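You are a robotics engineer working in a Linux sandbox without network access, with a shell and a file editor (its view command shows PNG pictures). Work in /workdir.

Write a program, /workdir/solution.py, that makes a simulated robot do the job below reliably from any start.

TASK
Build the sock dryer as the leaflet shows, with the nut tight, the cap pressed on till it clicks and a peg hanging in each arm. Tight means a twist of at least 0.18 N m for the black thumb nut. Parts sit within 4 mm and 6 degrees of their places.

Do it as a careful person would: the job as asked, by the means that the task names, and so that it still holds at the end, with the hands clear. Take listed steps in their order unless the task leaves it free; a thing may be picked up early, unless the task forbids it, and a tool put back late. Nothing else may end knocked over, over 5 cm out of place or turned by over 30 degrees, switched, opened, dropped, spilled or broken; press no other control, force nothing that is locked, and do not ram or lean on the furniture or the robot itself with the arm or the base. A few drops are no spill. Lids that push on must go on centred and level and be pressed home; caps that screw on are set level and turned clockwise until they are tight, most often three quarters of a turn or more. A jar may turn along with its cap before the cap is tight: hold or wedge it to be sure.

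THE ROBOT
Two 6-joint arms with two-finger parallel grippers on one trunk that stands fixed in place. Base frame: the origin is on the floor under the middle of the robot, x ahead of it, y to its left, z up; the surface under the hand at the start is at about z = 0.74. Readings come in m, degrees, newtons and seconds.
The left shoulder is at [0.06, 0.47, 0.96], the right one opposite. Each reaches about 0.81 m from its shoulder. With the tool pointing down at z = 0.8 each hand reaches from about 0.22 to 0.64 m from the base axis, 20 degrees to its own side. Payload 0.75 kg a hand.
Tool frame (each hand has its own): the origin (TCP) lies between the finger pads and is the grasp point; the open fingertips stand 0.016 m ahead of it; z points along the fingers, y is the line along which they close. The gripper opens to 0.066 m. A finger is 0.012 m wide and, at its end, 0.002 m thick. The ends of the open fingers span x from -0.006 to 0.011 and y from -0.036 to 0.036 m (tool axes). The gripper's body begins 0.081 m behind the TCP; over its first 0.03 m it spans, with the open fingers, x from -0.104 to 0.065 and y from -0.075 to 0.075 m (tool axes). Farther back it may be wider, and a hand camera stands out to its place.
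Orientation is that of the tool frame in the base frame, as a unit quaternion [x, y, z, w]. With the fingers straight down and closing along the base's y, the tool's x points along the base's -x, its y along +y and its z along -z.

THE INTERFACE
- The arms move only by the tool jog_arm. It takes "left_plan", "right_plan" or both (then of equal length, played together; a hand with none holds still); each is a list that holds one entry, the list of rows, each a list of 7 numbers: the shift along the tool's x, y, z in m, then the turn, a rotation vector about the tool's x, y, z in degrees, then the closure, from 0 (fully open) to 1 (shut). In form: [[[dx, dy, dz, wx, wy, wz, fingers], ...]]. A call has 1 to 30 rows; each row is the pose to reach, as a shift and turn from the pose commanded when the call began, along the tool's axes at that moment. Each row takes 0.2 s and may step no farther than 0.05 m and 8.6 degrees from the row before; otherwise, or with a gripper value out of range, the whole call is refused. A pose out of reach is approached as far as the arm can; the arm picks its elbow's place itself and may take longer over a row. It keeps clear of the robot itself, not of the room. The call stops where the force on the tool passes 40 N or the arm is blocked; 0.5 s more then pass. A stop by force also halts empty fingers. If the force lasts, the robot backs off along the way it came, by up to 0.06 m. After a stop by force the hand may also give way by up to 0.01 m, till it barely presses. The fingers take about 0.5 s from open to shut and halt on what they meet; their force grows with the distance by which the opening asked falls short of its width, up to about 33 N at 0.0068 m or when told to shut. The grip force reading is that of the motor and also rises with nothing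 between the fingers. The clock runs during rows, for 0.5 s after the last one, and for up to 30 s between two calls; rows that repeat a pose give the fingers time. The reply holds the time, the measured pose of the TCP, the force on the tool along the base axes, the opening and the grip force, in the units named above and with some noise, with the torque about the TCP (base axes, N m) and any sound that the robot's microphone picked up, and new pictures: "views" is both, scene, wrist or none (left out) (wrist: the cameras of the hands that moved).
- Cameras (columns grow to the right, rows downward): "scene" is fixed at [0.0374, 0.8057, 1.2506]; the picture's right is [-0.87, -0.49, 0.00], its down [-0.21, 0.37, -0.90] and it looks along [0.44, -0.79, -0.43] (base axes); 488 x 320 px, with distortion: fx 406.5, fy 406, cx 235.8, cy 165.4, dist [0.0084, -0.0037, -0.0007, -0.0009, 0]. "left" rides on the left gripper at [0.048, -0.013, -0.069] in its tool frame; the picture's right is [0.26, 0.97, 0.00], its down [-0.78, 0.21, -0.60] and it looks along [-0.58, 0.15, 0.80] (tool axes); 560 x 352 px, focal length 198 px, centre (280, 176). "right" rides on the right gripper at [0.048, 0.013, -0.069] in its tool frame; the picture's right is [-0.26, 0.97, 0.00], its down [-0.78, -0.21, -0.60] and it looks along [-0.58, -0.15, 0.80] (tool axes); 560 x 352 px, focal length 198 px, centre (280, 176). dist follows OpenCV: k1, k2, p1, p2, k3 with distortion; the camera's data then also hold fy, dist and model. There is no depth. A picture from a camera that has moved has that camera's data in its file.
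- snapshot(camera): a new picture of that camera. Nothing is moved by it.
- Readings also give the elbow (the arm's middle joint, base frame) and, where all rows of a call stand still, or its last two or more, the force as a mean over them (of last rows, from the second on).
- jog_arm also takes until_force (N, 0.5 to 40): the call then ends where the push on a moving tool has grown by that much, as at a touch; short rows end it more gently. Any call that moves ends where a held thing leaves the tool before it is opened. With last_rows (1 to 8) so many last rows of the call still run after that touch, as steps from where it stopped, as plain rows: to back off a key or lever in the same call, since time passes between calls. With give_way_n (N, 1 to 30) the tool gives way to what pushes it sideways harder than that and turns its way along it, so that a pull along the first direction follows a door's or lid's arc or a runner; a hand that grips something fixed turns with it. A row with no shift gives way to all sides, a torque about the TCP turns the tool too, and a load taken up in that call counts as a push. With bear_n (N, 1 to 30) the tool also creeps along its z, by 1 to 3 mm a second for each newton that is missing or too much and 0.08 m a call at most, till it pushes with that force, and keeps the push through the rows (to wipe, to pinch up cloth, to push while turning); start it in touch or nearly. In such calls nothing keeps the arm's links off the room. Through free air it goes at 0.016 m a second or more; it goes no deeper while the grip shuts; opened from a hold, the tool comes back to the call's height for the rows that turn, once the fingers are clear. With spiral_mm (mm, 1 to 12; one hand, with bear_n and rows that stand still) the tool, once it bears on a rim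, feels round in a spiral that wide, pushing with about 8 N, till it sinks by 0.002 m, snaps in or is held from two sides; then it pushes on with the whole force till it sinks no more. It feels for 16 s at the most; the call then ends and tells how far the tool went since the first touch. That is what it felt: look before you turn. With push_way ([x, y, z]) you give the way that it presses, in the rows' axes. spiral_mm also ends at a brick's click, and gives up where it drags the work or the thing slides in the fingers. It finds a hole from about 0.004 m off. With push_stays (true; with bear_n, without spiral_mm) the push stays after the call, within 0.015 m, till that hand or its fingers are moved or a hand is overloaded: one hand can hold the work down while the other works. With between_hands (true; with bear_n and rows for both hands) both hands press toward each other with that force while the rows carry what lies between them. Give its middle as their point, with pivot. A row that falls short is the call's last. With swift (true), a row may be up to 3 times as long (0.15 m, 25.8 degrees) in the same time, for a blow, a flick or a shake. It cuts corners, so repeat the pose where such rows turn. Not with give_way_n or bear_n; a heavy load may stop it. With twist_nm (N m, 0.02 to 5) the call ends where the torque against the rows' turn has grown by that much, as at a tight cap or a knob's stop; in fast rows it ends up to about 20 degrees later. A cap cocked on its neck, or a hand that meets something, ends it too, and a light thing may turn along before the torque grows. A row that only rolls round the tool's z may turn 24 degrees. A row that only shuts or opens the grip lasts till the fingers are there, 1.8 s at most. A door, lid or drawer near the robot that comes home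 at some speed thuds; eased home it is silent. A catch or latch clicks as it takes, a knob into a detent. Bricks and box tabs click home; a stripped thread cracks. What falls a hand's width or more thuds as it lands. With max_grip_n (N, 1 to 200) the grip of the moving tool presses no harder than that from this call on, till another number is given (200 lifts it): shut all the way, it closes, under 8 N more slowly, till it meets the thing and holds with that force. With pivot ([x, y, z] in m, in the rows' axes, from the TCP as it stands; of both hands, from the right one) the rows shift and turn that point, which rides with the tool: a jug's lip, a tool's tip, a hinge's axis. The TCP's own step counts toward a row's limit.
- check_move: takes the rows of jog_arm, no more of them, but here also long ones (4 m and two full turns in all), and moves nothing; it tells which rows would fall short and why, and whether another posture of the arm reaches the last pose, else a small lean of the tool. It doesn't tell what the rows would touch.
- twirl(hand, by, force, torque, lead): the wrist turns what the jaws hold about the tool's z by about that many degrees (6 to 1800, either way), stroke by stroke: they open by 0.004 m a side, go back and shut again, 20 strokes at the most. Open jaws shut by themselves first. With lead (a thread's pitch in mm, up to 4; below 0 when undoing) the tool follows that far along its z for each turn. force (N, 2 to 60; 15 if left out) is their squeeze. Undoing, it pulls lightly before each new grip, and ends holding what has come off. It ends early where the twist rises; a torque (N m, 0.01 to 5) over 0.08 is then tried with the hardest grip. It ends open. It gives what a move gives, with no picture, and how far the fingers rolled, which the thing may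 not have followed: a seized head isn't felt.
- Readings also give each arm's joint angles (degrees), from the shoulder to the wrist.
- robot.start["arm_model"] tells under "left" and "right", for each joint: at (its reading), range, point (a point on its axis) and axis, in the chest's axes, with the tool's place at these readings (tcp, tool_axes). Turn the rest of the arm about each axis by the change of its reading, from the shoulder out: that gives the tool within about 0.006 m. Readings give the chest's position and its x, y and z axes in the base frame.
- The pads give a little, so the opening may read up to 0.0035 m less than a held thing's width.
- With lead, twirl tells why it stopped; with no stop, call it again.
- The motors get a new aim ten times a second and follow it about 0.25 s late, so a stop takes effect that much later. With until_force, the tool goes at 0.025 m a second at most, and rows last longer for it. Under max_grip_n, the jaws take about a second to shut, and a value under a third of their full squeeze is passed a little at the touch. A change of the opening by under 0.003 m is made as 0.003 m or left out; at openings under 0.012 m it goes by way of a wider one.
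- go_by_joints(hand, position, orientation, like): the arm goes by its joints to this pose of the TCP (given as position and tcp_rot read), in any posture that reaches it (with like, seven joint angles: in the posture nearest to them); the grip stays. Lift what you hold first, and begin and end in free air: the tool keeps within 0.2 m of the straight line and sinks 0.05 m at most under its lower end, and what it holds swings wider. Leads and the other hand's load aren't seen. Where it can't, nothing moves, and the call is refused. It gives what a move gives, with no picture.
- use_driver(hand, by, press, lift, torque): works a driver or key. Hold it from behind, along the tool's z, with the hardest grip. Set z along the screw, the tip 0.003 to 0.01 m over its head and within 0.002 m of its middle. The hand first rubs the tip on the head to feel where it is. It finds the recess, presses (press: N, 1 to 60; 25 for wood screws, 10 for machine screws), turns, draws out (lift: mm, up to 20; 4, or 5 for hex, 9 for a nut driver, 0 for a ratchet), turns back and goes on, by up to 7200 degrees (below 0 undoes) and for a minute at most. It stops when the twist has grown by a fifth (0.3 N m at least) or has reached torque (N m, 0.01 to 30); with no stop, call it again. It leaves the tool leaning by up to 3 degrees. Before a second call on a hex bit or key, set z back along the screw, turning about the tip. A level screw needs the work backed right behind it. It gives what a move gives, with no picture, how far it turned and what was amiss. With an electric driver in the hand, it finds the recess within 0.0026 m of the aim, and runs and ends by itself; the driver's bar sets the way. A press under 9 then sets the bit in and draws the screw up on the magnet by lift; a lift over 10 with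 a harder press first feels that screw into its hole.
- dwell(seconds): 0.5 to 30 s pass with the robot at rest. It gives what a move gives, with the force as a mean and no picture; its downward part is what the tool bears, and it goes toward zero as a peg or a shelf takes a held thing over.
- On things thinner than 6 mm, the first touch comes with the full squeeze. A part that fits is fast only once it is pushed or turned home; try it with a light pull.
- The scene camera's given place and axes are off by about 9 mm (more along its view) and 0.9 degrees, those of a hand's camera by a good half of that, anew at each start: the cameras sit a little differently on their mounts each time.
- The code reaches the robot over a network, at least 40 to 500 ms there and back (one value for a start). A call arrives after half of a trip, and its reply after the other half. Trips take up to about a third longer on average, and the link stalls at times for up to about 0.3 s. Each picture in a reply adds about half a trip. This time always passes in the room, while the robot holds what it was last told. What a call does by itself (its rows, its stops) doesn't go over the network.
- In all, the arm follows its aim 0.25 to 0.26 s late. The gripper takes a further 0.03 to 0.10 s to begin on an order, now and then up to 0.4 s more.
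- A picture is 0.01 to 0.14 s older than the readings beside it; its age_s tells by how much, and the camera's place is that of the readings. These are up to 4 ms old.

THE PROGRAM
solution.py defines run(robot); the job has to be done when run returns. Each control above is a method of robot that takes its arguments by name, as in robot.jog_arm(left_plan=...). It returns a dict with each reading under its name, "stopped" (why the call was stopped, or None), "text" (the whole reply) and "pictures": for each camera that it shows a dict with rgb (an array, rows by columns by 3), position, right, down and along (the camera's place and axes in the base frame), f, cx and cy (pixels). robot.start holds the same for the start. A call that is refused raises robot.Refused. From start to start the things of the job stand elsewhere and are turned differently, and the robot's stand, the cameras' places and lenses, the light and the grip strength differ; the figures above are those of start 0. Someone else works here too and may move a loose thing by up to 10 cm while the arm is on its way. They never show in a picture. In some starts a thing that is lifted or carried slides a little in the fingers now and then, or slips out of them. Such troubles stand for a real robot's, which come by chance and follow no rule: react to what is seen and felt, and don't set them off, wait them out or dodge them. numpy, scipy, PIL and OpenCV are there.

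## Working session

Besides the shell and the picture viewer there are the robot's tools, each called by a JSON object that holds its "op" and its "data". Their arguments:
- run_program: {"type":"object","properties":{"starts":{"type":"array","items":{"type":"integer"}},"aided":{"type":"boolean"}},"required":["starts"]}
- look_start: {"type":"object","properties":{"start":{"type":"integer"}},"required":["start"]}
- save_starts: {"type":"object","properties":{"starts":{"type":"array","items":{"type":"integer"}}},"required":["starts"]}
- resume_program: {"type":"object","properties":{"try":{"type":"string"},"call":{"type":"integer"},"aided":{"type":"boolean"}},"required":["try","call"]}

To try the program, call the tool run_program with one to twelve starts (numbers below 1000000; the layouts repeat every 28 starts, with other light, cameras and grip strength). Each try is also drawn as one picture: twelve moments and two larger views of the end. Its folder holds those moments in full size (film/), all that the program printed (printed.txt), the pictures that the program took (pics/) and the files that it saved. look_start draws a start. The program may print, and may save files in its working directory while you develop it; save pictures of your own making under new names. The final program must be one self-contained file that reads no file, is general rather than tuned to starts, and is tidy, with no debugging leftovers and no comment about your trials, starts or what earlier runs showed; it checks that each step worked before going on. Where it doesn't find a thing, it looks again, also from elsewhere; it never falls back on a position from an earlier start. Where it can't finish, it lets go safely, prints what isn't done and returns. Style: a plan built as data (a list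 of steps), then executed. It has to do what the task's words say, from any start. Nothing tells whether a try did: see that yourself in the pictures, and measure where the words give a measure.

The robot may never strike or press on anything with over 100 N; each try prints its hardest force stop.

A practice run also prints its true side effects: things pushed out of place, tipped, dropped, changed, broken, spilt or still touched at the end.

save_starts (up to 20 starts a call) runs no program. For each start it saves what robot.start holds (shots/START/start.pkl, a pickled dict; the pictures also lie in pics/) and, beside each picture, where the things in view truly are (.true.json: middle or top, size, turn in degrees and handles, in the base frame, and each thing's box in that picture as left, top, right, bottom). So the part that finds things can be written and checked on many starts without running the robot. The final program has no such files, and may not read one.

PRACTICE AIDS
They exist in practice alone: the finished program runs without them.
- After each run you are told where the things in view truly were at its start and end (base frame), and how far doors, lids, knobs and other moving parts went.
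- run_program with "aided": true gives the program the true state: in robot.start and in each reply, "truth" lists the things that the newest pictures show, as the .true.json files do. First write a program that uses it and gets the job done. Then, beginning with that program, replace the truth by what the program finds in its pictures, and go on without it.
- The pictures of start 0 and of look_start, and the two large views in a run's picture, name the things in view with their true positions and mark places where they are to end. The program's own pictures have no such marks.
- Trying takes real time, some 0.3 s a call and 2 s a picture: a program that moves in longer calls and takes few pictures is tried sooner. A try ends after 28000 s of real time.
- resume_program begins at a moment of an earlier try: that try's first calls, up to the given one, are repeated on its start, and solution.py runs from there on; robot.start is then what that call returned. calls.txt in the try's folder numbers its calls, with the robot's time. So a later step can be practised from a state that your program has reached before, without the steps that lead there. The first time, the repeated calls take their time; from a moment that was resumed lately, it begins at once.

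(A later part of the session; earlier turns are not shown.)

```bash
cd /workdir; cat src/a_math.py src/b_shapes.py src/c_models.py
```

```text
from collections import namedtuple
from functools import cache, cached_property

import cv2
import numpy as np
from scipy.linalg import block_diag
from scipy.ndimage import uniform_filter
from scipy.sparse.csgraph import dijkstra
from scipy.spatial.transform import Rotation

DEG = np.pi / 180
EYE = np.eye(4)


# ---------------------------------------------------------------- poses (4 x 4, or stacks of them)

def turn(axis, angle):
    """Rotation about x, y or z (0, 1, 2)."""
    angle = np.asarray(angle, float)
    T = np.tile(EYE, angle.shape + (1, 1))
    i, j = (axis + 1) % 3, (axis + 2) % 3
    T[..., i, i] = T[..., j, j] = np.cos(angle)
    T[..., j, i] = np.sin(angle)
    T[..., i, j] = -T[..., j, i]
    return T


def at(x=0.0, y=0.0, z=0.0):
    """Translation."""
    p = np.stack(np.broadcast_arrays(x, y, z), -1)
    T = np.tile(EYE, p.shape[:-1] + (1, 1))
    T[..., :3, 3] = p
    return T


def pose(six):
    """Pose from a shift and a rotation vector."""
    six = np.asarray(six, float)
    T = at(six[..., 0], six[..., 1], six[..., 2])
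    T[..., :3, :3] = Rotation.from_rotvec(six[..., 3:].reshape(-1, 3)).as_matrix().reshape(six.shape[:-1] + (3, 3))
    return T


def six(T):
    """Shift and rotation vector of a pose."""
    w = Rotation.from_matrix(T[..., :3, :3].reshape(-1, 3, 3)).as_rotvec()
    return np.concatenate([T[..., :3, 3], w.reshape(T.shape[:-2] + (3,))], -1)


def inv(T):
    return np.linalg.inv(T)


def carry(T, points):
    """Points (n x 3) taken along by a pose."""
    return points @ np.swapaxes(T[..., :3, :3], -1, -2) + T[..., None, :3, 3]


def norm(v):
    return np.linalg.norm(v, axis=-1)


def apart(A, B):
    """Distance and angle between two poses."""
    d = six(inv(A) @ B)
    return norm(d[..., :3]), norm(d[..., 3:])


def near(A, B, distance, degrees):
    shift, angle = apart(A, B)
    return shift < distance and angle < degrees * DEG


def about(points, T):
    """The motion T, made about some points in place of the origin."""
    shift = at(*np.moveaxis(points, -1, 0))
    return shift @ T @ inv(shift)


def blend(A, B, count):
    """Poses along the straight way from A (left out) to B."""
    return A @ pose(np.linspace(0, 1, count + 1)[1:, None] * six(inv(A) @ B))


def wrap(angle, period=2 * np.pi):
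    return (angle + period / 2) % period - period / 2


def ramp(x, zero, one):
    return np.clip((x - zero) / (one - zero), 0, 1)


def grid(*axes):
    """All combinations of the given values, one array for each."""
    return [a.ravel() for a in np.meshgrid(*axes, indexing='ij')]


# ---------------------------------------------------------------- kinematics

UPPER_ARM, ELBOW_OFFSET, FOREARM, WRIST = 0.3, 0.05955, 0.3, 0.1998
LOW = np.array([-175, -104, 2, -175, -105, -175]) * DEG
HIGH = np.array([175, 70, 178, 175, 122, 175]) * DEG
FLANGE = at(WRIST) @ turn(1, 90 * DEG)
DOWN = turn(1, 180 * DEG)


def links(q, shoulder):
    """Frames of upper arm, forearm and tool."""
    upper = shoulder @ turn(2, q[..., 0]) @ turn(1, q[..., 1])
    fore = upper @ at(ELBOW_OFFSET, 0, UPPER_ARM) @ turn(1, q[..., 2] - 90 * DEG)
    tool = fore @ at(FOREARM) @ turn(0, q[..., 3]) @ turn(1, q[..., 4]) @ turn(0, q[..., 5]) @ FLANGE
    return upper, fore, tool


def joints_for(tool, shoulder):
    """Both postures of the wrist that reach a pose (nan where it is out of reach)."""
    W = inv(shoulder) @ tool @ inv(FLANGE)
    x, y, z = np.moveaxis(W[..., :3, 3], -1, 0)
    r, upper = np.hypot(x, y), np.hypot(UPPER_ARM, ELBOW_OFFSET)
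    d = np.hypot(r, z)
    cosine = (upper ** 2 + d ** 2 - FOREARM ** 2) / (2 * upper * d)
    lean = np.arctan2(r, z) - np.arccos(np.where(abs(cosine) < 1, cosine, np.nan))
    pitch = np.arctan2(upper * np.cos(lean) - z, r - upper * np.sin(lean))
    waist, lift = np.arctan2(y, x), lean - np.arctan2(ELBOW_OFFSET, UPPER_ARM)
    M = turn(1, -pitch) @ turn(2, -waist) @ W
    bend = np.arccos(np.clip(M[..., 0, 0], -1, 1))
    return np.stack([np.stack([waist, lift, pitch + 90 * DEG - lift, np.arctan2(s * M[..., 1, 0], -s * M[..., 2, 0]),
                               s * bend, np.arctan2(s * M[..., 0, 1], s * M[..., 0, 2])], -1) for s in (1, -1)])


# ---------------------------------------------------------------- shapes

ROOM = 0.03


def ring(radius, z, corners=36, x=0.0, y=0.0, start=0.0):
    a = start + np.arange(corners) * 2 * np.pi / corners
    return np.c_[x + radius * np.cos(a), y + radius * np.sin(a), np.full(corners, z)]


def oblong(x0, x1, y0, y1, z):
    return np.array([[x0, y0, z], [x1, y0, z], [x1, y1, z], [x0, y1, z]], float)


def unit(v):
    return v / norm(v)[..., None]


def along(a, b, step):
    """Evenly spread points between a and b."""
    count = int(norm(b - a) / step + 0.37) + 1
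    return a + (b - a) * ((np.arange(count) + 0.5) / count)[:, None]


def depth_in(solids, points):
    """How far each point lies inside each convex solid (below 0: outside)."""
    planes = solids.reshape(-1, 4).astype(np.float32)
    heights = planes[:, :3] @ points.T.astype(np.float32) + planes[:, 3:]
    return -heights.reshape(solids.shape[:2] + (-1,)).max(1).T


class Shape:
    """Edge samples (point, direction, two face normals, smooth?), skin samples (point, normal) and convex solids."""

    def __init__(self, step, colour=None):
        self.step, self.colour = step, colour
        self.edges, self.skin, self.solids, self.balls, self.corners = [], [], [], [], []

    def line(self, a, b, normal, other, smooth=False):
        self.edges += [[*p, *unit(b - a), *normal, *other, smooth] for p in along(a, b, self.step)]

    def hole(self, outline, up=1):
        for a, b in zip(outline, np.roll(outline, -1, 0)):
            self.line(a, b, (0, 0, up), (0, 0, up))
        return self

    def loft(self, low, high, rims=(True, True), sides=True, solid=True):
        """A convex body between two level outlines."""
        count, middle = len(low), (low + high) / 2
        out = unit(np.cross(np.roll(middle, -1, 0) - middle, high - low))
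        for i in range(count):
            j = (i + 1) % count
            for outline, up, drawn in zip((low, high), (-1, 1), rims):
                if drawn:
                    self.line(outline[i], outline[j], (0, 0, up), out[i])
            if sides:
                self.line(low[i], high[i], out[i - 1], out[i], count >= 12)
            for a, b in zip(along(low[i], high[i], 0.005), along(low[j], low[j] + high[i] - low[i], 0.005)):
                if count < 16 or i % 2:
                    self.skin += [[*p, *out[i]] for p in along(a, b, 0.005)]
        if solid:
            few = slice(None, None, max(1, count // 12))
            normals = np.r_[out[few], [[0, 0, -1], [0, 0, 1]]]
            planes = np.c_[normals, -(normals * np.r_[low[few], low[:1], high[:1]]).sum(1)]
            planes[:-2, 3] += 0.03 * norm(low[0] - low.mean(0)) * (count >= 12)
            self.solids.append(planes[np.arange(14) % len(planes)])
            self.corners += [*low[few], *high[few]]
            self.balls.append([*middle.mean(0), norm(np.r_[low, high] - middle.mean(0)).max()])
            for outline, up in ((low, -1), (high, 1)):
                x, y = grid(*[along(outline[:, k].min()[None], outline[:, k].max()[None], 0.005)[:, 0] for k in (0, 1)])
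                face = np.c_[x, y, np.full(len(x), outline[0, 2])]
                self.skin += [[*p, 0, 0, up] for p in face[depth_in(self.solids[-1][None], face)[:, 0] > -1e-4]]
        return self

    def box(self, x0, x1, y0, y1, z0, z1, **options):
        return self.loft(oblong(x0, x1, y0, y1, z0), oblong(x0, x1, y0, y1, z1), **options)

    def post(self, radius, z0, z1, corners=36, x=0.0, **options):
        return self.loft(ring(radius, z0, corners, x), ring(radius, z1, corners, x), **options)

    def done(self, bores=()):
        """Drops the samples that lie inside the body or over a bore (x, radius)."""
        for name in ('edges', 'skin', 'solids', 'balls', 'corners'):
            setattr(self, name, np.array(getattr(self, name), float))
        points, split = self.edges[:, :3], 4e-4 * (self.edges[:, 6:9] - self.edges[:, 9:12])
        buried = np.maximum(depth_in(self.solids, points + split), depth_in(self.solids, points - split)).max(1)
        self.edges = self.edges[(buried < 1e-4) | (self.edges[:, 12] > 0)]
        keep = depth_in(self.solids, self.skin[:, :3] + 5e-4 * self.skin[:, 3:]).max(1) < 0
        for x, radius in bores:
            keep &= np.hypot(self.skin[:, 0] - x, self.skin[:, 1]) > radius
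        self.skin = self.skin[keep]
        return self

    @cached_property
    def field(self):
        low, high = self.corners.min(0) - ROOM, self.corners.max(0) + ROOM
        cell = norm(high - low) / 150
        axes = [np.arange(a, b, cell) for a, b in zip(low, high)]
        depth = [depth_in(self.solids, np.transpose(grid([x], *axes[1:]))).max(1) for x in axes[0]]
        return low.astype(np.float32), np.float32(1 / cell), -np.reshape(depth, [len(a) for a in axes])

    def distance(self, points):
        """How near the nearest of these points comes to the shape, up to ROOM (below 0: inside)."""
        low, scale, values = self.field
        cells = (points - low) * scale + 0.5
        cells = cells[((cells >= 0) & (cells < values.shape)).all(1)].astype(np.int32)
        return values[tuple(cells.T)].min(initial=ROOM)


class Body:
    """Something with a pose T. It may ride on a base, and it may have a home pose from which it strays little."""
    base = home = None

    def __init__(self, local, base=None):
        self.local, self.base = local, base

    @property
    def T(self):
        return self.base.T @ self.local if self.base else self.local

    @property
    def place(self):
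        return self.T[:3, 3]

    def ride(self, base):
        self.local, self.base = inv(base.T) @ self.T if base else self.T, base
        return self

    def chain(self):
        return [self] + (self.base.chain() if self.base else [])


class Thing(Body):
    """A body with a shape."""

    def __init__(self, kind, local, base=None):
        super().__init__(local, base)
        self.kind, self.shape, self.rating = kind, SHAPES[kind], 0

    def skin(self):
        return np.c_[carry(self.T, self.shape.skin[:, :3]), self.shape.skin[:, 3:] @ self.T[:3, :3].T]

    def points(self):
        return carry(self.T, np.r_[self.shape.skin[:, :3], self.shape.corners])

    def solids(self):
        return self.shape.solids @ inv(self.T)

    def balls(self):
        return np.c_[carry(self.T, self.shape.balls[:, :3]), self.shape.balls[:, 3]]


# ---------------------------------------------------------------- the parts and the gripper

TABLE, BOARD = 0.740, 0.749
BOARD_SPAN, LEAFLET = (-0.195, 0.1345, -0.44, 0.4395), (0.16, -0.03)
BASE_RADIUS, BASE_TOP, HEXAGON_TOP, MAST_TOP = 0.071, 0.761, 0.926, 0.971
SOCKET, TENON, RING = 0.020, -0.051, 0.041


def make_parts():
    """Board, rim and mast have their origin under the mast, the parts at their middle."""
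    board = Shape(0.008).box(*BOARD_SPAN, TABLE, BOARD, rims=(False, True), sides=False)
    board.skin = []
    for x in (0.0161, 0.0681):
        board.box(x - 0.004, x + 0.004, 0.1554, 0.4245, BOARD, 0.7696, rims=(False, True))
    board.box(0.0582, 0.0922, -0.4352, -0.1502, 0.7995, 0.8065)
    for y in (-0.4352, -0.158):
        board.box(0.0582, 0.0922, y, y + 0.0078, BOARD, 0.7995, rims=(False, False))

    rim = Shape(0.008).box(*BOARD_SPAN, TABLE, BOARD, rims=(False, True), sides=False).hole(ring(BASE_RADIUS, BASE_TOP, 60)[::-1])

    mast = Shape(0.004).post(BASE_RADIUS, BOARD, BASE_TOP, 60, rims=(False, True)).post(0.0068, 0.769, 0.924, 6, rims=(False, False))
    mast.loft(ring(BASE_RADIUS, BASE_TOP, 12), ring(0.01, 0.769, 12), rims=(False, False), sides=False)
    mast.post(0.0039, 0.928, MAST_TOP, 12, rims=(False, True))

    dish = Shape(0.003, 'teal').loft(ring(0.0395, -0.021, 60), ring(0.046, -0.0011, 60), solid=False).hole(ring(0.0427, -0.0011, 60))
    dish.post(0.0395, -0.021, -0.0164, 60, rims=(False, False), sides=False).hole(ring(0.0394, -0.0164, 60))
    for a in np.arange(12) * 30 * DEG:
        wall = [carry(turn(2, a), oblong(r - 0.003, r - 0.001, -0.26 * r, 0.26 * r, z)) for r, z in ((0.0415, -0.0164), (0.045, -0.0011))]
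        dish.loft(*wall, rims=(False, False), sides=False)
    dish.post(0.0127, -0.0164, 0.021, rims=(False, True)).hole(ring(0.007, 0.021, 24)).hole(ring(0.007, -0.021, 24), -1)

    sleeve = Shape(0.003, 'white').post(0.013, -0.021, 0.021).hole(ring(0.007, 0.021, 24)).hole(ring(0.007, -0.021, 24), -1)

    hub = Shape(0.003, 'teal').post(0.029, -0.0117, 0.0117, 48)
    hub.hole(ring(0.0069, 0.0117, 6, start=30 * DEG)).hole(ring(0.0069, -0.0117, 6, start=30 * DEG), -1)
    for a in np.arange(6) * 60 * DEG:
        hub.hole(carry(turn(2, a), oblong(SOCKET - 0.0045, SOCKET + 0.0045, -0.0045, 0.0045, 0.0117)))

    arm = Shape(0.003, 'white').box(-0.055, 0.03, -0.0046, 0.0046, 0.0031, 0.016).box(-0.055, -0.047, -0.0043, 0.0043, -0.0145, 0.0031)
    arm.post(0.0132, 0.0031, 0.016, x=RING).hole(ring(0.0074, 0.016, 24, RING)).hole(ring(0.0074, 0.0031, 24, RING), -1)

    disc = Shape(0.003, 'yellow').post(0.0271, -0.0047, 0.0047, 48).hole(ring(0.0042, 0.0047, 16)).hole(ring(0.0042, -0.0047, 16), -1)

    nut = Shape(0.003, 'black').post(0.0156, -0.0018, 0.008).post(0.0075, -0.008, -0.0018, rims=(True, False)).hole(ring(0.004, 0.008, 16))

    cap = Shape(0.003, 'teal').post(0.0085, -0.010, 0.004, rims=(True, False)).loft(ring(0.0085, 0.004), ring(0.005, 0.01), rims=(False, True))

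    peg = Shape(0.003, 'pink').post(0.011, 0.018, 0.0287).box(-0.0054, 0.0054, -0.0036, 0.0036, -0.018, 0.018, rims=(False, False))
    peg.loft(oblong(-0.0038, 0.0038, -0.0036, 0.0036, -0.03), oblong(-0.0054, 0.0054, -0.0036, 0.0036, -0.018), rims=(True, False))

    return dict(board=board.done(), rim=rim.done(), mast=mast.done(), dish=dish.done([(0, 0.008)]), sleeve=sleeve.done([(0, 0.008)]),
                hub=hub.done([(0, 0.008)]), arm=arm.done([(RING, 0.008)]), disc=disc.done([(0, 0.005)]),
                nut=nut.done([(0, 0.005)]), cap=cap.done(), peg=peg.done())


def make_hand():
    """One finger (its inner face at y = 0) and the gripper's body, in the tool frame."""
    tip, waist = oblong(-0.001, 0.011, 0, 0.002, 0.016), oblong(-0.013, 0.025, 0.004, 0.021, -0.04)
    bulge, root = oblong(-0.016, 0.034, 0.004, 0.026, -0.05), oblong(-0.018, 0.034, 0.005, 0.027, -0.063)
    finger = Shape(0.02).loft(waist, tip).loft(bulge, waist).loft(root, bulge).box(-0.018, 0.025, 0.005, 0.027, -0.081, -0.063)
    body = Shape(0.02).box(-0.026, 0.03, -0.075, 0.075, -0.124, -0.081).box(-0.032, 0.032, -0.032, 0.032, -0.225, -0.124)
    body.box(-0.104, -0.026, -0.024, 0.024, -0.14, -0.094).box(0.03, 0.065, -0.025, 0.025, -0.09, -0.064)
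    return dict(finger=finger.done(), palm=body.done())


def hand_at(tool, width):
    """Body and fingers of a gripper."""
    return [Thing('palm', tool)] + [Thing('finger', tool @ side @ at(0, width / 2)) for side in (EYE, np.diag([1.0, -1, 1, 1]))]


SHAPES = make_parts() | make_hand()
FINGER, PALM = SHAPES['finger'], SHAPES['palm']
OPEN, PAD = 0.066, np.array([0.005, 0, 0.011])
```

```bash
cd /workdir; cat src/d_arm.py src/e_vision.py
```

```text
# ---------------------------------------------------------------- arms

SAG = np.array([0, 1.16, 1.03, 3, 1, 0]) * DEG
FRICTION = np.array([0.12, 0.275, 0.34, 0.15, 0.15, 0.15]) * DEG
FRICTION_PER_LOAD = np.array([0, 0.5, 0, 0, 1, 0]) * DEG
STIFFNESS = np.array([73, 260, 245, 41, 120, 10])
# How far an arm may be from its drawing: base pose, joint zeros, bending under load, camera mount.
ERROR_SIZES = np.r_[0.04, 0.04, 0.004, np.array([0.3, 0.3, 5, 0.6, 0.5, 0.5, 3.5, 2, 3, 0.1, 0.3, 0.5, 0.5, 0.8, 0.1]) * DEG,
                    0.0035, 0.0035, 0.007, np.full(3, 0.35 * DEG)]
GRIP_FORCE = 30


class Setback(Exception):
    """A step didn't go as planned."""


def nudges(count):
    return np.r_[np.zeros((1, count)), np.eye(count) * 1e-5]


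class Arm(Body):
    """One arm: its readings, its true kinematics as far as learnt, and moves that allow for sag and friction."""

    def __init__(self, robot, side):
        self.robot, self.side, self.way = robot, side, 1 if side == 'left' else -1
        self.signs = np.array([-self.way, 1, 1, -self.way, 1, -self.way])
        self.shoulder = at(0.06, 0.47 * self.way, 0.96)
        self.mount = at(0.0477, -0.0126 * self.way, -0.0685) @ turn(2, 165.17 * DEG * self.way) @ turn(1, 36.62 * DEG) @ turn(2, -90 * DEG)
        self.errors, self.drift, self.sightings, self.trail = np.zeros(len(ERROR_SIZES)), EYE, [], []
        self.other = self.held = self.lost = self.command = self.way_out = None
        self.closure, self.slack, self.bias, self.sounds = 0.0, np.zeros(6), np.zeros(6), ''
        self.read(robot.start)

    @property
    def local(self):
        return self.tool(self.q)

    def slopes(self, q, point=np.zeros(3)):
        """Where a point of the tool is by the drawing, and how each joint moves it."""
        places = (links(q[..., None, :] + nudges(6), self.shoulder)[2] @ [*point, 1])[..., :3]
        return places[..., 0, :], (places[..., 1:, :] - places[..., :1, :]) / 1e-5

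    def read(self, reply):
        """Takes the joint angles from a reply, sharpened by its reading of the tool's place."""
        q = np.delete(reply[self.side + '_joint angles'], 2) * DEG * self.signs
        place, J = self.slopes(q)
        self.q = q + J @ np.linalg.solve(J.T @ J + np.eye(3) * 0.03, reply[self.side + '_position'] - place)
        self.width, self.force, self.torque = (reply[f'{self.side}_{name}'] for name in ('width', 'contact_force', 'torque'))

    def call(self, control, **arguments):
        try:
            reply = getattr(self.robot, control)(**arguments)
        except self.robot.Refused as refusal:
            self.command = None
            raise Setback(f'the {self.side} arm cannot go on ({refusal})')
        for arm in (self, self.other):
            arm.read(reply)
            arm.sounds += str(reply.get('heard', ''))
            if reply['stopped'] or any('out of reach' in key for key in reply):
                arm.command = None
        for arm in (self, self.other):
            if arm.held and (arm.width < max(0.3 * arm.grip - 0.002, 0.002) or arm is self and 'left the tool' in str(reply['stopped'])):
                arm.lost, arm.held = arm.held.ride(None), None
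                raise Setback(f'the {arm.lost.kind} slipped out of the {arm.side} hand')
        return reply

    def heard_click(self):
        """Whether something has clicked home and not popped off since."""
        return max(self.sounds.rfind('click'), self.sounds.rfind('snap')) > self.sounds.rfind('pop')

    def twist(self, point):
        """The torque on the tool about the upright through a point."""
        return (self.torque + np.cross(self.place - point, self.force))[2]

    def loads(self, q):
        """Gravity's torque on each joint, as a lever of the hand's weight."""
        upper, fore, tool = links(q, self.shoulder)
        elbow, wrist, hand = fore[..., :3, 3], carry(fore, np.array([[FOREARM, 0, 0]]))[..., 0, :], tool[..., :3, 3]
        hand = (hand + wrist) / 2 - wrist
        roll = fore @ turn(0, q[..., 3])
        levers = [(upper[..., :3, 1], hand + 1.6 * (wrist - elbow) + 2.6 * (elbow - upper[..., :3, 3])),
                  (upper[..., :3, 1], hand + 1.6 * (wrist - elbow)), (fore[..., :3, 0], hand), (roll[..., :3, 1], hand)]
        torques = [axis[..., 1] * lever[..., 0] - axis[..., 0] * lever[..., 1] for axis, lever in levers]
        return np.stack([0 * torques[0], *torques, 0 * torques[0]], -1)

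    def frames(self, q, errors=None):
        """Where upper arm, forearm and tool truly are at these readings."""
        e = self.errors if errors is None else errors
        return links(q + e[..., 6:12] + e[..., 12:18] * self.loads(q), self.drift @ self.shoulder @ pose(e[..., :6]))

    def tool(self, q):
        return self.frames(q)[2]

    def camera(self, q, errors=None):
        e = self.errors if errors is None else errors
        return self.frames(q, e)[2] @ self.mount @ pose(e[..., 18:])

    def learn(self):
        """Fits the arm's errors to the camera poses that the pictures have shown."""
        q, seen, weights = map(np.array, zip(*self.sightings))
        self.drift = EYE
        for _ in range(4):
            miss = six(inv(self.camera(q, self.errors + nudges(len(self.errors))[:, None])) @ seen)
            J = np.moveaxis(miss[0] - miss[1:], 0, -1) / 1e-5
            surprise = np.einsum('ni,nij,nj->n', miss[0], weights, miss[0])
            JW = np.swapaxes(J, 1, 2) @ weights / (1 + surprise / max(12, 2 * np.median(surprise)))[:, None, None]
            self.errors = self.errors + np.linalg.solve((JW @ J).sum(0) + np.diag(ERROR_SIZES ** -2),
                                                        (JW @ miss[0][..., None]).sum(0)[:, 0] - self.errors / ERROR_SIZES ** 2)

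    def postures(self, tool):
        """The readings at which the tool truly has this pose, for both postures of the wrist."""
        q = joints_for(tool, self.drift @ self.shoulder @ pose(self.errors[:6])) - self.errors[6:12]
        return q - self.errors[12:18] * self.loads(q - self.errors[12:18] * self.loads(q))

    def points(self, q, width=None):
        """The whole arm, with what it holds, as an obstacle."""
        upper, fore, tool = self.frames(q)
        rod = np.concatenate([ring(0.038, z, 10) for z in np.linspace(0, 0.3, 16)])
        hand = [thing.points()[::3] for thing in hand_at(tool, width or self.width)]
        load = [Thing(self.held.kind, tool @ self.held.local).points()] if self.held else []
        return np.concatenate([*hand, *load, carry(upper, rod), carry(fore @ turn(1, 90 * DEG), rod)])

    def between(self, path, step):
        """The path, cut into pieces over which no part of the hand goes farther than the step."""
        out = [path[0]]
        for a, b in zip(path, path[1:]):
            tools = links(np.linspace(a, b, 9), self.shoulder)[2]
            shift, angle = apart(tools[:-1], tools[1:])
            size = max(8 * shift.max() / step, 8 * angle.max() / (step * 2.9), abs(b - a).max() / (step * 4.5))
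            out += list(np.linspace(a, b, int(size) + 2)[1:])
        return np.array(out)

    def trace(self, tools, q):
        """The postures that lead on from q along a row of tool poses, or None where the arm can't follow them smoothly."""
        path = [q]
        for both in np.swapaxes(self.postures(np.array(tools)), 0, 1):
            path.append(min(path[-1] + wrap(both - path[-1]), key=lambda q: abs(q - path[-1]).sum()))
        path = np.array(path)
        return path[1:] if ((path[1:] > LOW) & (path[1:] < HIGH)).all() and abs(np.diff(path, axis=0)).max() < 25 * DEG else None

    def line(self, q, tools, step=0.008):
        """The postures that lead on from q through some tool poses in straight lines."""
        line = [self.tool(q)]
        for T in tools:
            shift, angle = apart(line[-1], T)
            line += list(blend(line[-1], T, int(max(shift, 0.3 * angle) / step) + 1))
        path = self.trace(line[1:], q)
        if path is None:
            raise Setback(f'the {self.side} arm cannot reach that far')
        return path

    def anchor(self):
        """After a stop the commanded pose is unknown: commands the pose where the arm stands."""
        if self.command is None:
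            aim = self.q - SAG * self.loads(self.q) + self.bias
            T = links(aim, self.shoulder)[2]
            self.call('go_by_joints', hand=self.side, position=T[:3, 3].tolist(), like=np.insert(aim * self.signs / DEG, 2, 0).tolist(),
                      orientation=Rotation.from_matrix(T[:3, :3]).as_quat().tolist())
            self.command, self.slack = aim, np.zeros(6)

    def play(self, aims, step=0.045, **options):
        """Commands a row of postures. Tells whether all of them ran."""
        self.anchor()
        aims = self.between([self.command, *aims], step)[1:]
        for i in range(0, len(aims), 30):
            part, start = aims[i:i + 30], links(self.command, self.shoulder)[2]
            rows = np.c_[six(inv(start) @ links(part, self.shoulder)[2]) / [1, 1, 1, DEG, DEG, DEG], np.full(len(part), self.closure)]
            self.command = part[-1]
            self.call('jog_arm', **{self.side + '_plan': [rows.tolist()]}, **options)
            if self.command is None:
                return False
        return True

    def follow(self, path, step=0.035, **options):
        """Makes the soft joints follow straight pieces between postures. Tells whether they were not stopped."""
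        self.anchor()
        path, aims = self.between([self.q, *path], step), []
        for before, q, load in zip(path, path[1:], self.loads(path[1:])):
            self.slack = np.clip(self.slack + (q - before) / (0.08 * DEG), -1, 1)
            aims.append(q - SAG * load + (FRICTION + FRICTION_PER_LOAD * abs(load)) * self.slack + self.bias)
        return self.play([*aims, aims[-1]], **options)

    def go(self, path):
        if not self.follow(path):
            raise Setback(f'the {self.side} arm was stopped')

    def glide(self, *tools, step=0.008):
        self.go(self.line(self.q, tools, step))

    def settle(self, tool, tolerance, tries=3):
        """Goes to a pose in free air and corrects till the readings show it there."""
        for _ in range(tries):
            path = self.line(self.q, [tool])
            self.go(path)
            miss = path[-1] - self.q
            self.bias = np.clip(self.bias + 0.8 * miss - 0.3 * np.clip(miss, -0.4 * DEG, 0.4 * DEG), -2 * DEG, 2 * DEG)
            if norm((self.place - tool[:3, 3]) * [1, 1, 0.5]) < tolerance:
                break

    def push(self, tools, point, forces, step=0.006):
        """Aims at these poses, and so much beyond them that a point of the tool pushes with these forces."""
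        path = np.array([self.line(self.q, [tool], 0.02)[-1] for tool in tools])
        give = (self.slopes(path, point)[1] @ np.array(forces, float)[..., None])[..., 0] / STIFFNESS
        return self.play(path - SAG * self.loads(path) + self.bias + give, step)

    def fingers(self, width, force=200):
        """Opens to a width, or at 0 grips with a force."""
        self.anchor()
        self.closure = 1 - min(float(width) / OPEN, 1)
        self.play([self.command], max_grip_n=force)

    def take(self, part, aim, grasp, width):
        """Grips a part, having aimed the tool at a pose. Tells whether it is between the fingers."""
        miss = pose(six(about(-PAD, inv(self.T) @ aim)) * [1, 0, 1, 0, 1, 0])
        self.fingers(0, GRIP_FORCE)
        self.call('dwell', seconds=0.5)
        if max(width - 0.007, 0.003) < self.width < width + 0.003:
            self.held, self.grip = part, width
            part.base, part.local, part.home = self, about(PAD, miss) @ inv(grasp), None
        return self.held is part

    def release(self, width):
        part, self.held = self.held.ride(None), None
        self.fingers(width)
        return part


# ---------------------------------------------------------------- pictures

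CAMERA_PLAY = np.r_[np.full(3, 0.001), np.full(3, 0.25 * DEG)]


def hidden(points, eye, things, margin):
    """Which points the things, grown by the margin, hide from the eye."""
    solids, balls = np.concatenate([t.solids() for t in things]), np.concatenate([t.balls() for t in things])
    rays, centres = points - eye, balls[:, :3] - eye
    reach = unit(rays) @ centres.T
    i, j = np.nonzero((norm(centres) ** 2 - reach ** 2 < (balls[:, 3] + 0.003) ** 2) & (reach - balls[:, 3] < norm(rays)[:, None]))
    at_eye = (solids[..., :3] @ eye + solids[..., 3] - margin)[j]
    rise = (solids[j, :, :3] @ rays[i, :, None])[..., 0]
    crossing = -at_eye / np.where(abs(rise) < 1e-9, 1e-9, rise)
    cut = np.where(rise <= -1e-9, crossing, 0).max(1) < np.where(rise > -1e-9, crossing, 1).min(1)
    return np.bincount(i[cut], minlength=len(points)) > 0


def surround(image):
    """The median around each pixel."""
    small = np.clip(image[2::4, 2::4], 0, 255).astype(np.uint8)
    return cv2.resize(cv2.medianBlur(small, 17).astype(np.float32), image.shape[::-1])


class Picture(Body):
    """A hand camera's picture, with its pose as best known."""

    def __init__(self, arm, data):
        self.arm, self.q, self.width = arm, arm.q, arm.width
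        self.other_q, self.other_width = arm.other.q, arm.other.width
        self.f, self.centre = data['f'], np.array([data['cx'], data['cy']]) - 0.5
        self.size = np.array(data['rgb'].shape[1::-1])
        self.tones = cv2.GaussianBlur(data['rgb'].astype(np.float32), (0, 0), 0.6)
        self.maps = {}
        self.reset()

    def reset(self):
        """Puts the camera and the grippers where the arms' readings say."""
        self.local = self.home = self.arm.camera(self.q)
        self.fingers = [finger.ride(self) for finger in hand_at(self.arm.tool(self.q), self.width)[1:]]
        self.other_hand = hand_at(self.arm.other.tool(self.other_q), self.other_width)

    def project(self, points, T=None):
        X = carry(inv(self.T if T is None else T), points)
        return X[..., :2] / np.maximum(X[..., 2:], 1e-3) * self.f + self.centre, X[..., 2]

    def rays(self, pixels):
        return np.c_[(pixels - self.centre) / self.f, np.ones(len(pixels))] @ self.T[:3, :3].T

    def shows(self, points, things=()):
        """Which points lie in the picture with nothing in front of them."""
        uv, depth = self.project(points)
        seen = (depth > 0.02) & (uv > 3).all(1) & (uv < self.size - 4).all(1)
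        for blinds, margin in ((self.fingers, 0.0012), (self.other_hand, 0.002), (things, -4e-4)):
            if blinds and seen.any():
                seen[seen] = ~hidden(points[seen], self.place, blinds, margin)
        return seen

    def outline(self, thing, things):
        """The thing's edge samples in view, some pixels apart (in its own frame)."""
        E, view = thing.shape.edges, carry(inv(thing.T), self.place[None]) - thing.shape.edges[:, :3]
        first, second = (view * E[:, 6:9]).sum(1) > 0, (view * E[:, 9:12]).sum(1) > 0
        E = E[np.where(E[:, 12] > 0, first != second, first | second)]
        uv, across = self.across(E, thing.T)
        cells = np.c_[uv / 3, np.arctan2(*across.T) % np.pi].astype(int) @ [4, 8192, 1]
        E = E[np.unique(cells, return_index=True)[1]]
        return E[self.shows(carry(thing.T, E[:, :3]), things)]

    def across(self, E, T):
        """Pixels of edge samples, and the direction across each edge."""
        uv = self.project(carry(T, E[:, :3]))[0]
        way = self.project(carry(T, E[:, :3] + 1e-4 * E[:, 3:6]))[0] - uv
        return uv, unit(way[:, ::-1] * [-1, 1] + 1e-12)

    def edge_offsets(self, uv, across, width):
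        """How far across each sample the nearest clear edge lies, and how clear it is."""
        steps = np.arange(-int(5 * width) - 3, int(5 * width) + 4) / 2
        line = uv[:, None] + steps[:, None] * across[:, None]
        tones = sum(cv2.remap(self.tones, (line + k * across[:, None, ::-1] * [-1, 1]).astype(np.float32), None, cv2.INTER_CUBIC,
                              borderMode=cv2.BORDER_REPLICATE) for k in (-1, 0, 1)) / 3
        slope = norm(tones[:, 2:] - tones[:, :-2])
        before, peak, after, steps = slope[:, :-2], slope[:, 1:-1], slope[:, 2:], steps[2:-2]
        strength = ((peak >= after) & (peak > before)) * 8 * peak / np.sqrt(abs(tones[:, 2:-2].mean(-1)) + 10)
        merit = np.minimum(strength, 30) * np.exp(-steps ** 2 / (2 * width ** 2))
        best = np.arange(len(uv)), merit.argmax(1)
        fine = 0.25 * (before - after)[best] / np.minimum((before - 2 * peak + after)[best], -1e-6)
        return steps[best[1]] + np.clip(fine, -0.25, 0.25), ramp(strength[best], 4, 16)

    def wood_offsets(self, uv, across, width):
        """The same for the step from wood to anything else, which can be told from far off."""
        steps, span = np.arange(-int(3 * width) - 14, int(3 * width) + 15), min(int(width) + 2, 14)
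        wood = np.cumsum(self.lookup(self.wood(), uv[:, None] + steps[:, None] * across[:, None]), 1)
        step, steps = (2 * wood[:, span:-span] - wood[:, 2 * span:] - wood[:, :-2 * span]) / (2 * span), steps[span:-span] + 0.5
        best = np.argmax(np.where(step > 0.6, step + 0.3 * np.exp(-steps ** 2 / (2 * width ** 2)), 0), 1)
        return steps[best], ramp(step[np.arange(len(uv)), best], 0.6, 0.9)

    def clear(self, things=()):
        """1 where the picture shows what lies on the table, 0 where a gripper or one of the things stands before it."""
        rays = self.rays(np.c_[tuple(grid(*[np.arange(1.5, n, 4) for n in self.size[::-1]]))][:, ::-1])
        ends = self.place + rays * np.minimum((self.place[2] - 0.79) / np.maximum(-rays[:, 2], 1e-3), 1)[:, None]
        clear = self.shows(ends, things).reshape(-1, self.size[0] // 4).astype(np.uint8)
        return cv2.resize(cv2.erode(clear, None, borderValue=0).astype(np.float32), self.size)

    def wood(self):
        """1 where wood shows, -1 where something else does, 0 behind the grippers."""
        if 'board' not in self.maps:
            self.maps['board'] = (2 * self.colour('wood') - 1) * self.clear()
        return self.maps['board']

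    def colour(self, name):
        """How much each pixel looks like a colour."""
        if name not in self.maps:
            r, g, b = np.moveaxis(self.tones * (1 + 0.8 * (self.tones / 255) ** 5), -1, 0)
            total = r + g + b + 30
            warm, green = (r - b) / total, (2 * g - r - b) / total
            light, wood = total / (6 * surround(total / 6) + 3), ramp(surround(warm * 500 + 100), 130, 150)
            grey = ramp(warm, 0.12, 0.06) * ramp(abs(green), 0.07, 0.04)
            self.maps.update(wood=ramp(warm, 0.06, 0.13), teal=ramp(green - warm, 0.06, 0.14), pink=ramp(green, -0.06, -0.12),
                             yellow=ramp(green, 0.04, 0.07) * ramp(warm, 0.03, 0.07),
                             white=grey * np.maximum(ramp(light, 1.03, 1.15), 0.8 * wood * ramp(light, 0.45, 0.65)),
                             black=ramp(warm, 0.16, 0.08) * ramp(abs(green), 0.1, 0.06) * ramp(light - 0.3 * wood, 0.9, 0.65))
        return self.maps[name]

    def lookup(self, image, uv):
        flat = np.clip(uv + 0.5, 0, self.size - 1).astype(np.int32) @ np.array([1, self.size[0]], np.int32)
        return image.ravel()[flat]


def spread(thing, frame, millimetres, degrees):
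    """How far a thing may be off along and about the axes of a frame, as shifts and turns in its own."""
    T = inv(thing.T) @ frame
    R = T[:3, :3]
    return np.block([[R, np.cross(T[:3, 3], R.T).T], [0 * R, R]]) * np.r_[np.array(millimetres) / 1000, np.array(degrees) * DEG]


def fit(pictures, things, free=None, widths=(2.5, 1.5, 1, 1), play=CAMERA_PLAY, seek=Picture.edge_offsets, blinds=()):
    """Moves the cameras (by their play, if any) and the free things (by their spreads) till the things' edges meet the pictures'.

    Gives for each thing how many of its edge samples found an edge, and how many are in view."""
    spreads = {**(free or {}), **{picture: play for picture in pictures if play is not None}}
    slots = {body: np.arange(6 * i, 6 * i + 6) for i, body in enumerate(spreads)}
    homes = inv(np.array([body.local if body.home is None else body.home for body in spreads]))
    stiffness = block_diag(*[inv(S @ S.T) if S.ndim == 2 else np.diag(S ** -2.0) for S in spreads.values()])
    outlines = [[(thing, E) for thing in things for E in [picture.outline(thing, [*things, *blinds])] if len(E)] for picture in pictures]
    for width in widths:
        H, pull = stiffness.copy(), -stiffness @ six(homes @ np.array([body.local for body in spreads])).ravel()
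        found = {thing: np.zeros(2) for thing in things}
        for picture, parts in zip(pictures, outlines):
            picture.firmness = np.zeros((6, 6))
            for thing, E in parts:
                uv, across = picture.across(E, thing.T)
                offset, clear = seek(picture, uv, across, width)
                X = carry(inv(picture.T) @ thing.T, E[:, :3])
                depth = np.maximum(X[:, 2], 0.02)
                slope = np.c_[across, -(across * X[:, :2]).sum(1) / depth] * (picture.f / depth)[:, None]
                blur = (0.5 * width) ** 2 + (2e-4 * picture.f / depth) ** 2
                weight = clear / blur / (1 + offset ** 2 / (4 * blur)) ** 2
                found[thing] += ((abs(offset) < 1.5 * np.sqrt(blur)) & (clear > 0.2)).sum(), len(E)
                signs = {body: (body in thing.chain()) - (body is picture) for body in (picture, *thing.chain()) if body in spreads}
                if signs:
                    frames = [inv(body.T) @ picture.T for body in signs]
                    J = np.hstack([sign * np.c_[slope @ T[:3, :3].T, np.cross(carry(T, X), slope @ T[:3, :3].T)]
                                   for sign, T in zip(signs.values(), frames)])
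                    index = np.concatenate([slots[body] for body in signs])
                    H[np.ix_(index, index)] += J.T * weight @ J
                    pull[index] += J.T @ (weight * offset)
                    if list(signs) == [picture]:
                        picture.firmness += J.T * weight @ J
        for body, step in zip(spreads, np.linalg.solve(H, pull).reshape(-1, 6)):
            body.local = body.local @ pose(step)
    return found


def rate(*counts):
    """How well some things fit, from 0 to 1."""
    hits, samples = np.sum(counts, 0)
    return hits / (samples + 10)


def calibrate(pictures):
    """Lets the arms learn from pictures whose poses were fitted."""
    for picture in pictures:
        weight = picture.firmness @ inv(np.eye(6) + (0.5 * CAMERA_PLAY[:, None]) ** 2 * picture.firmness)
        picture.arm.sightings.append((picture.q, picture.T, weight))
    for arm in {picture.arm for picture in pictures}:
        arm.learn()


def over_board(x, y):
    """How far inside the board's edge a place lies."""
    x0, x1, y0, y1 = BOARD_SPAN
    return np.minimum(np.minimum(x - x0, x1 - x), np.minimum(y - y0, y1 - y))


def best_on_wood(pictures, poses, marks, signs):
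    """The pose at which most marks lie on wood (sign 1) or off it (-1)."""
    match = 0
    for picture in pictures:
        uv, depth = picture.project(marks, inv(poses) @ picture.T)
        match = match + (picture.lookup(picture.wood(), uv) * (depth > 0)) @ signs
    return poses[np.argmax(match)]


def find_board(pictures):
    """The rough pose of the board; from then on it defines the frame that the arms are calibrated in."""
    x, y = grid(np.arange(-0.225, 0.2, 0.015), np.arange(-0.51, 0.52, 0.015))
    inside = np.minimum(over_board(x, y), np.hypot(x, y) - BASE_RADIUS)
    marks, signs = np.c_[x, y, 0 * x + BOARD], np.sign(inside) * (abs(inside) < 0.06)
    x, y, yaw = grid(np.arange(0.3, 0.7, 0.02), np.arange(-0.26, 0.2, 0.02), np.arange(-16, 17, 4) * DEG)
    return best_on_wood(pictures, at(x, y) @ turn(2, yaw), marks[signs != 0], signs[signs != 0])


def align(pictures, layout, reach):
    """Learns the arms' errors afresh from where the pictures show the board; they may be some pixels (reach) off."""
    rim, fixed = [Thing('rim', layout)], [Thing('board', layout), Thing('mast', layout)]
    rounds = [(rim, Picture.wood_offsets, width) for width in (40, 30, 20, 15, 10, 7, 5, 4, 3, 2) if width <= reach]
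    for things, seek, width in rounds + [(fixed, Picture.edge_offsets, width) for width in (2, 2, 1.5, 1)]:
        for picture in pictures:
            picture.reset()
            picture.arm.sightings.clear()
            fit([picture], things, widths=[width] * 2, play=4 * width * CAMERA_PLAY, seek=seek)
        calibrate(pictures)
```

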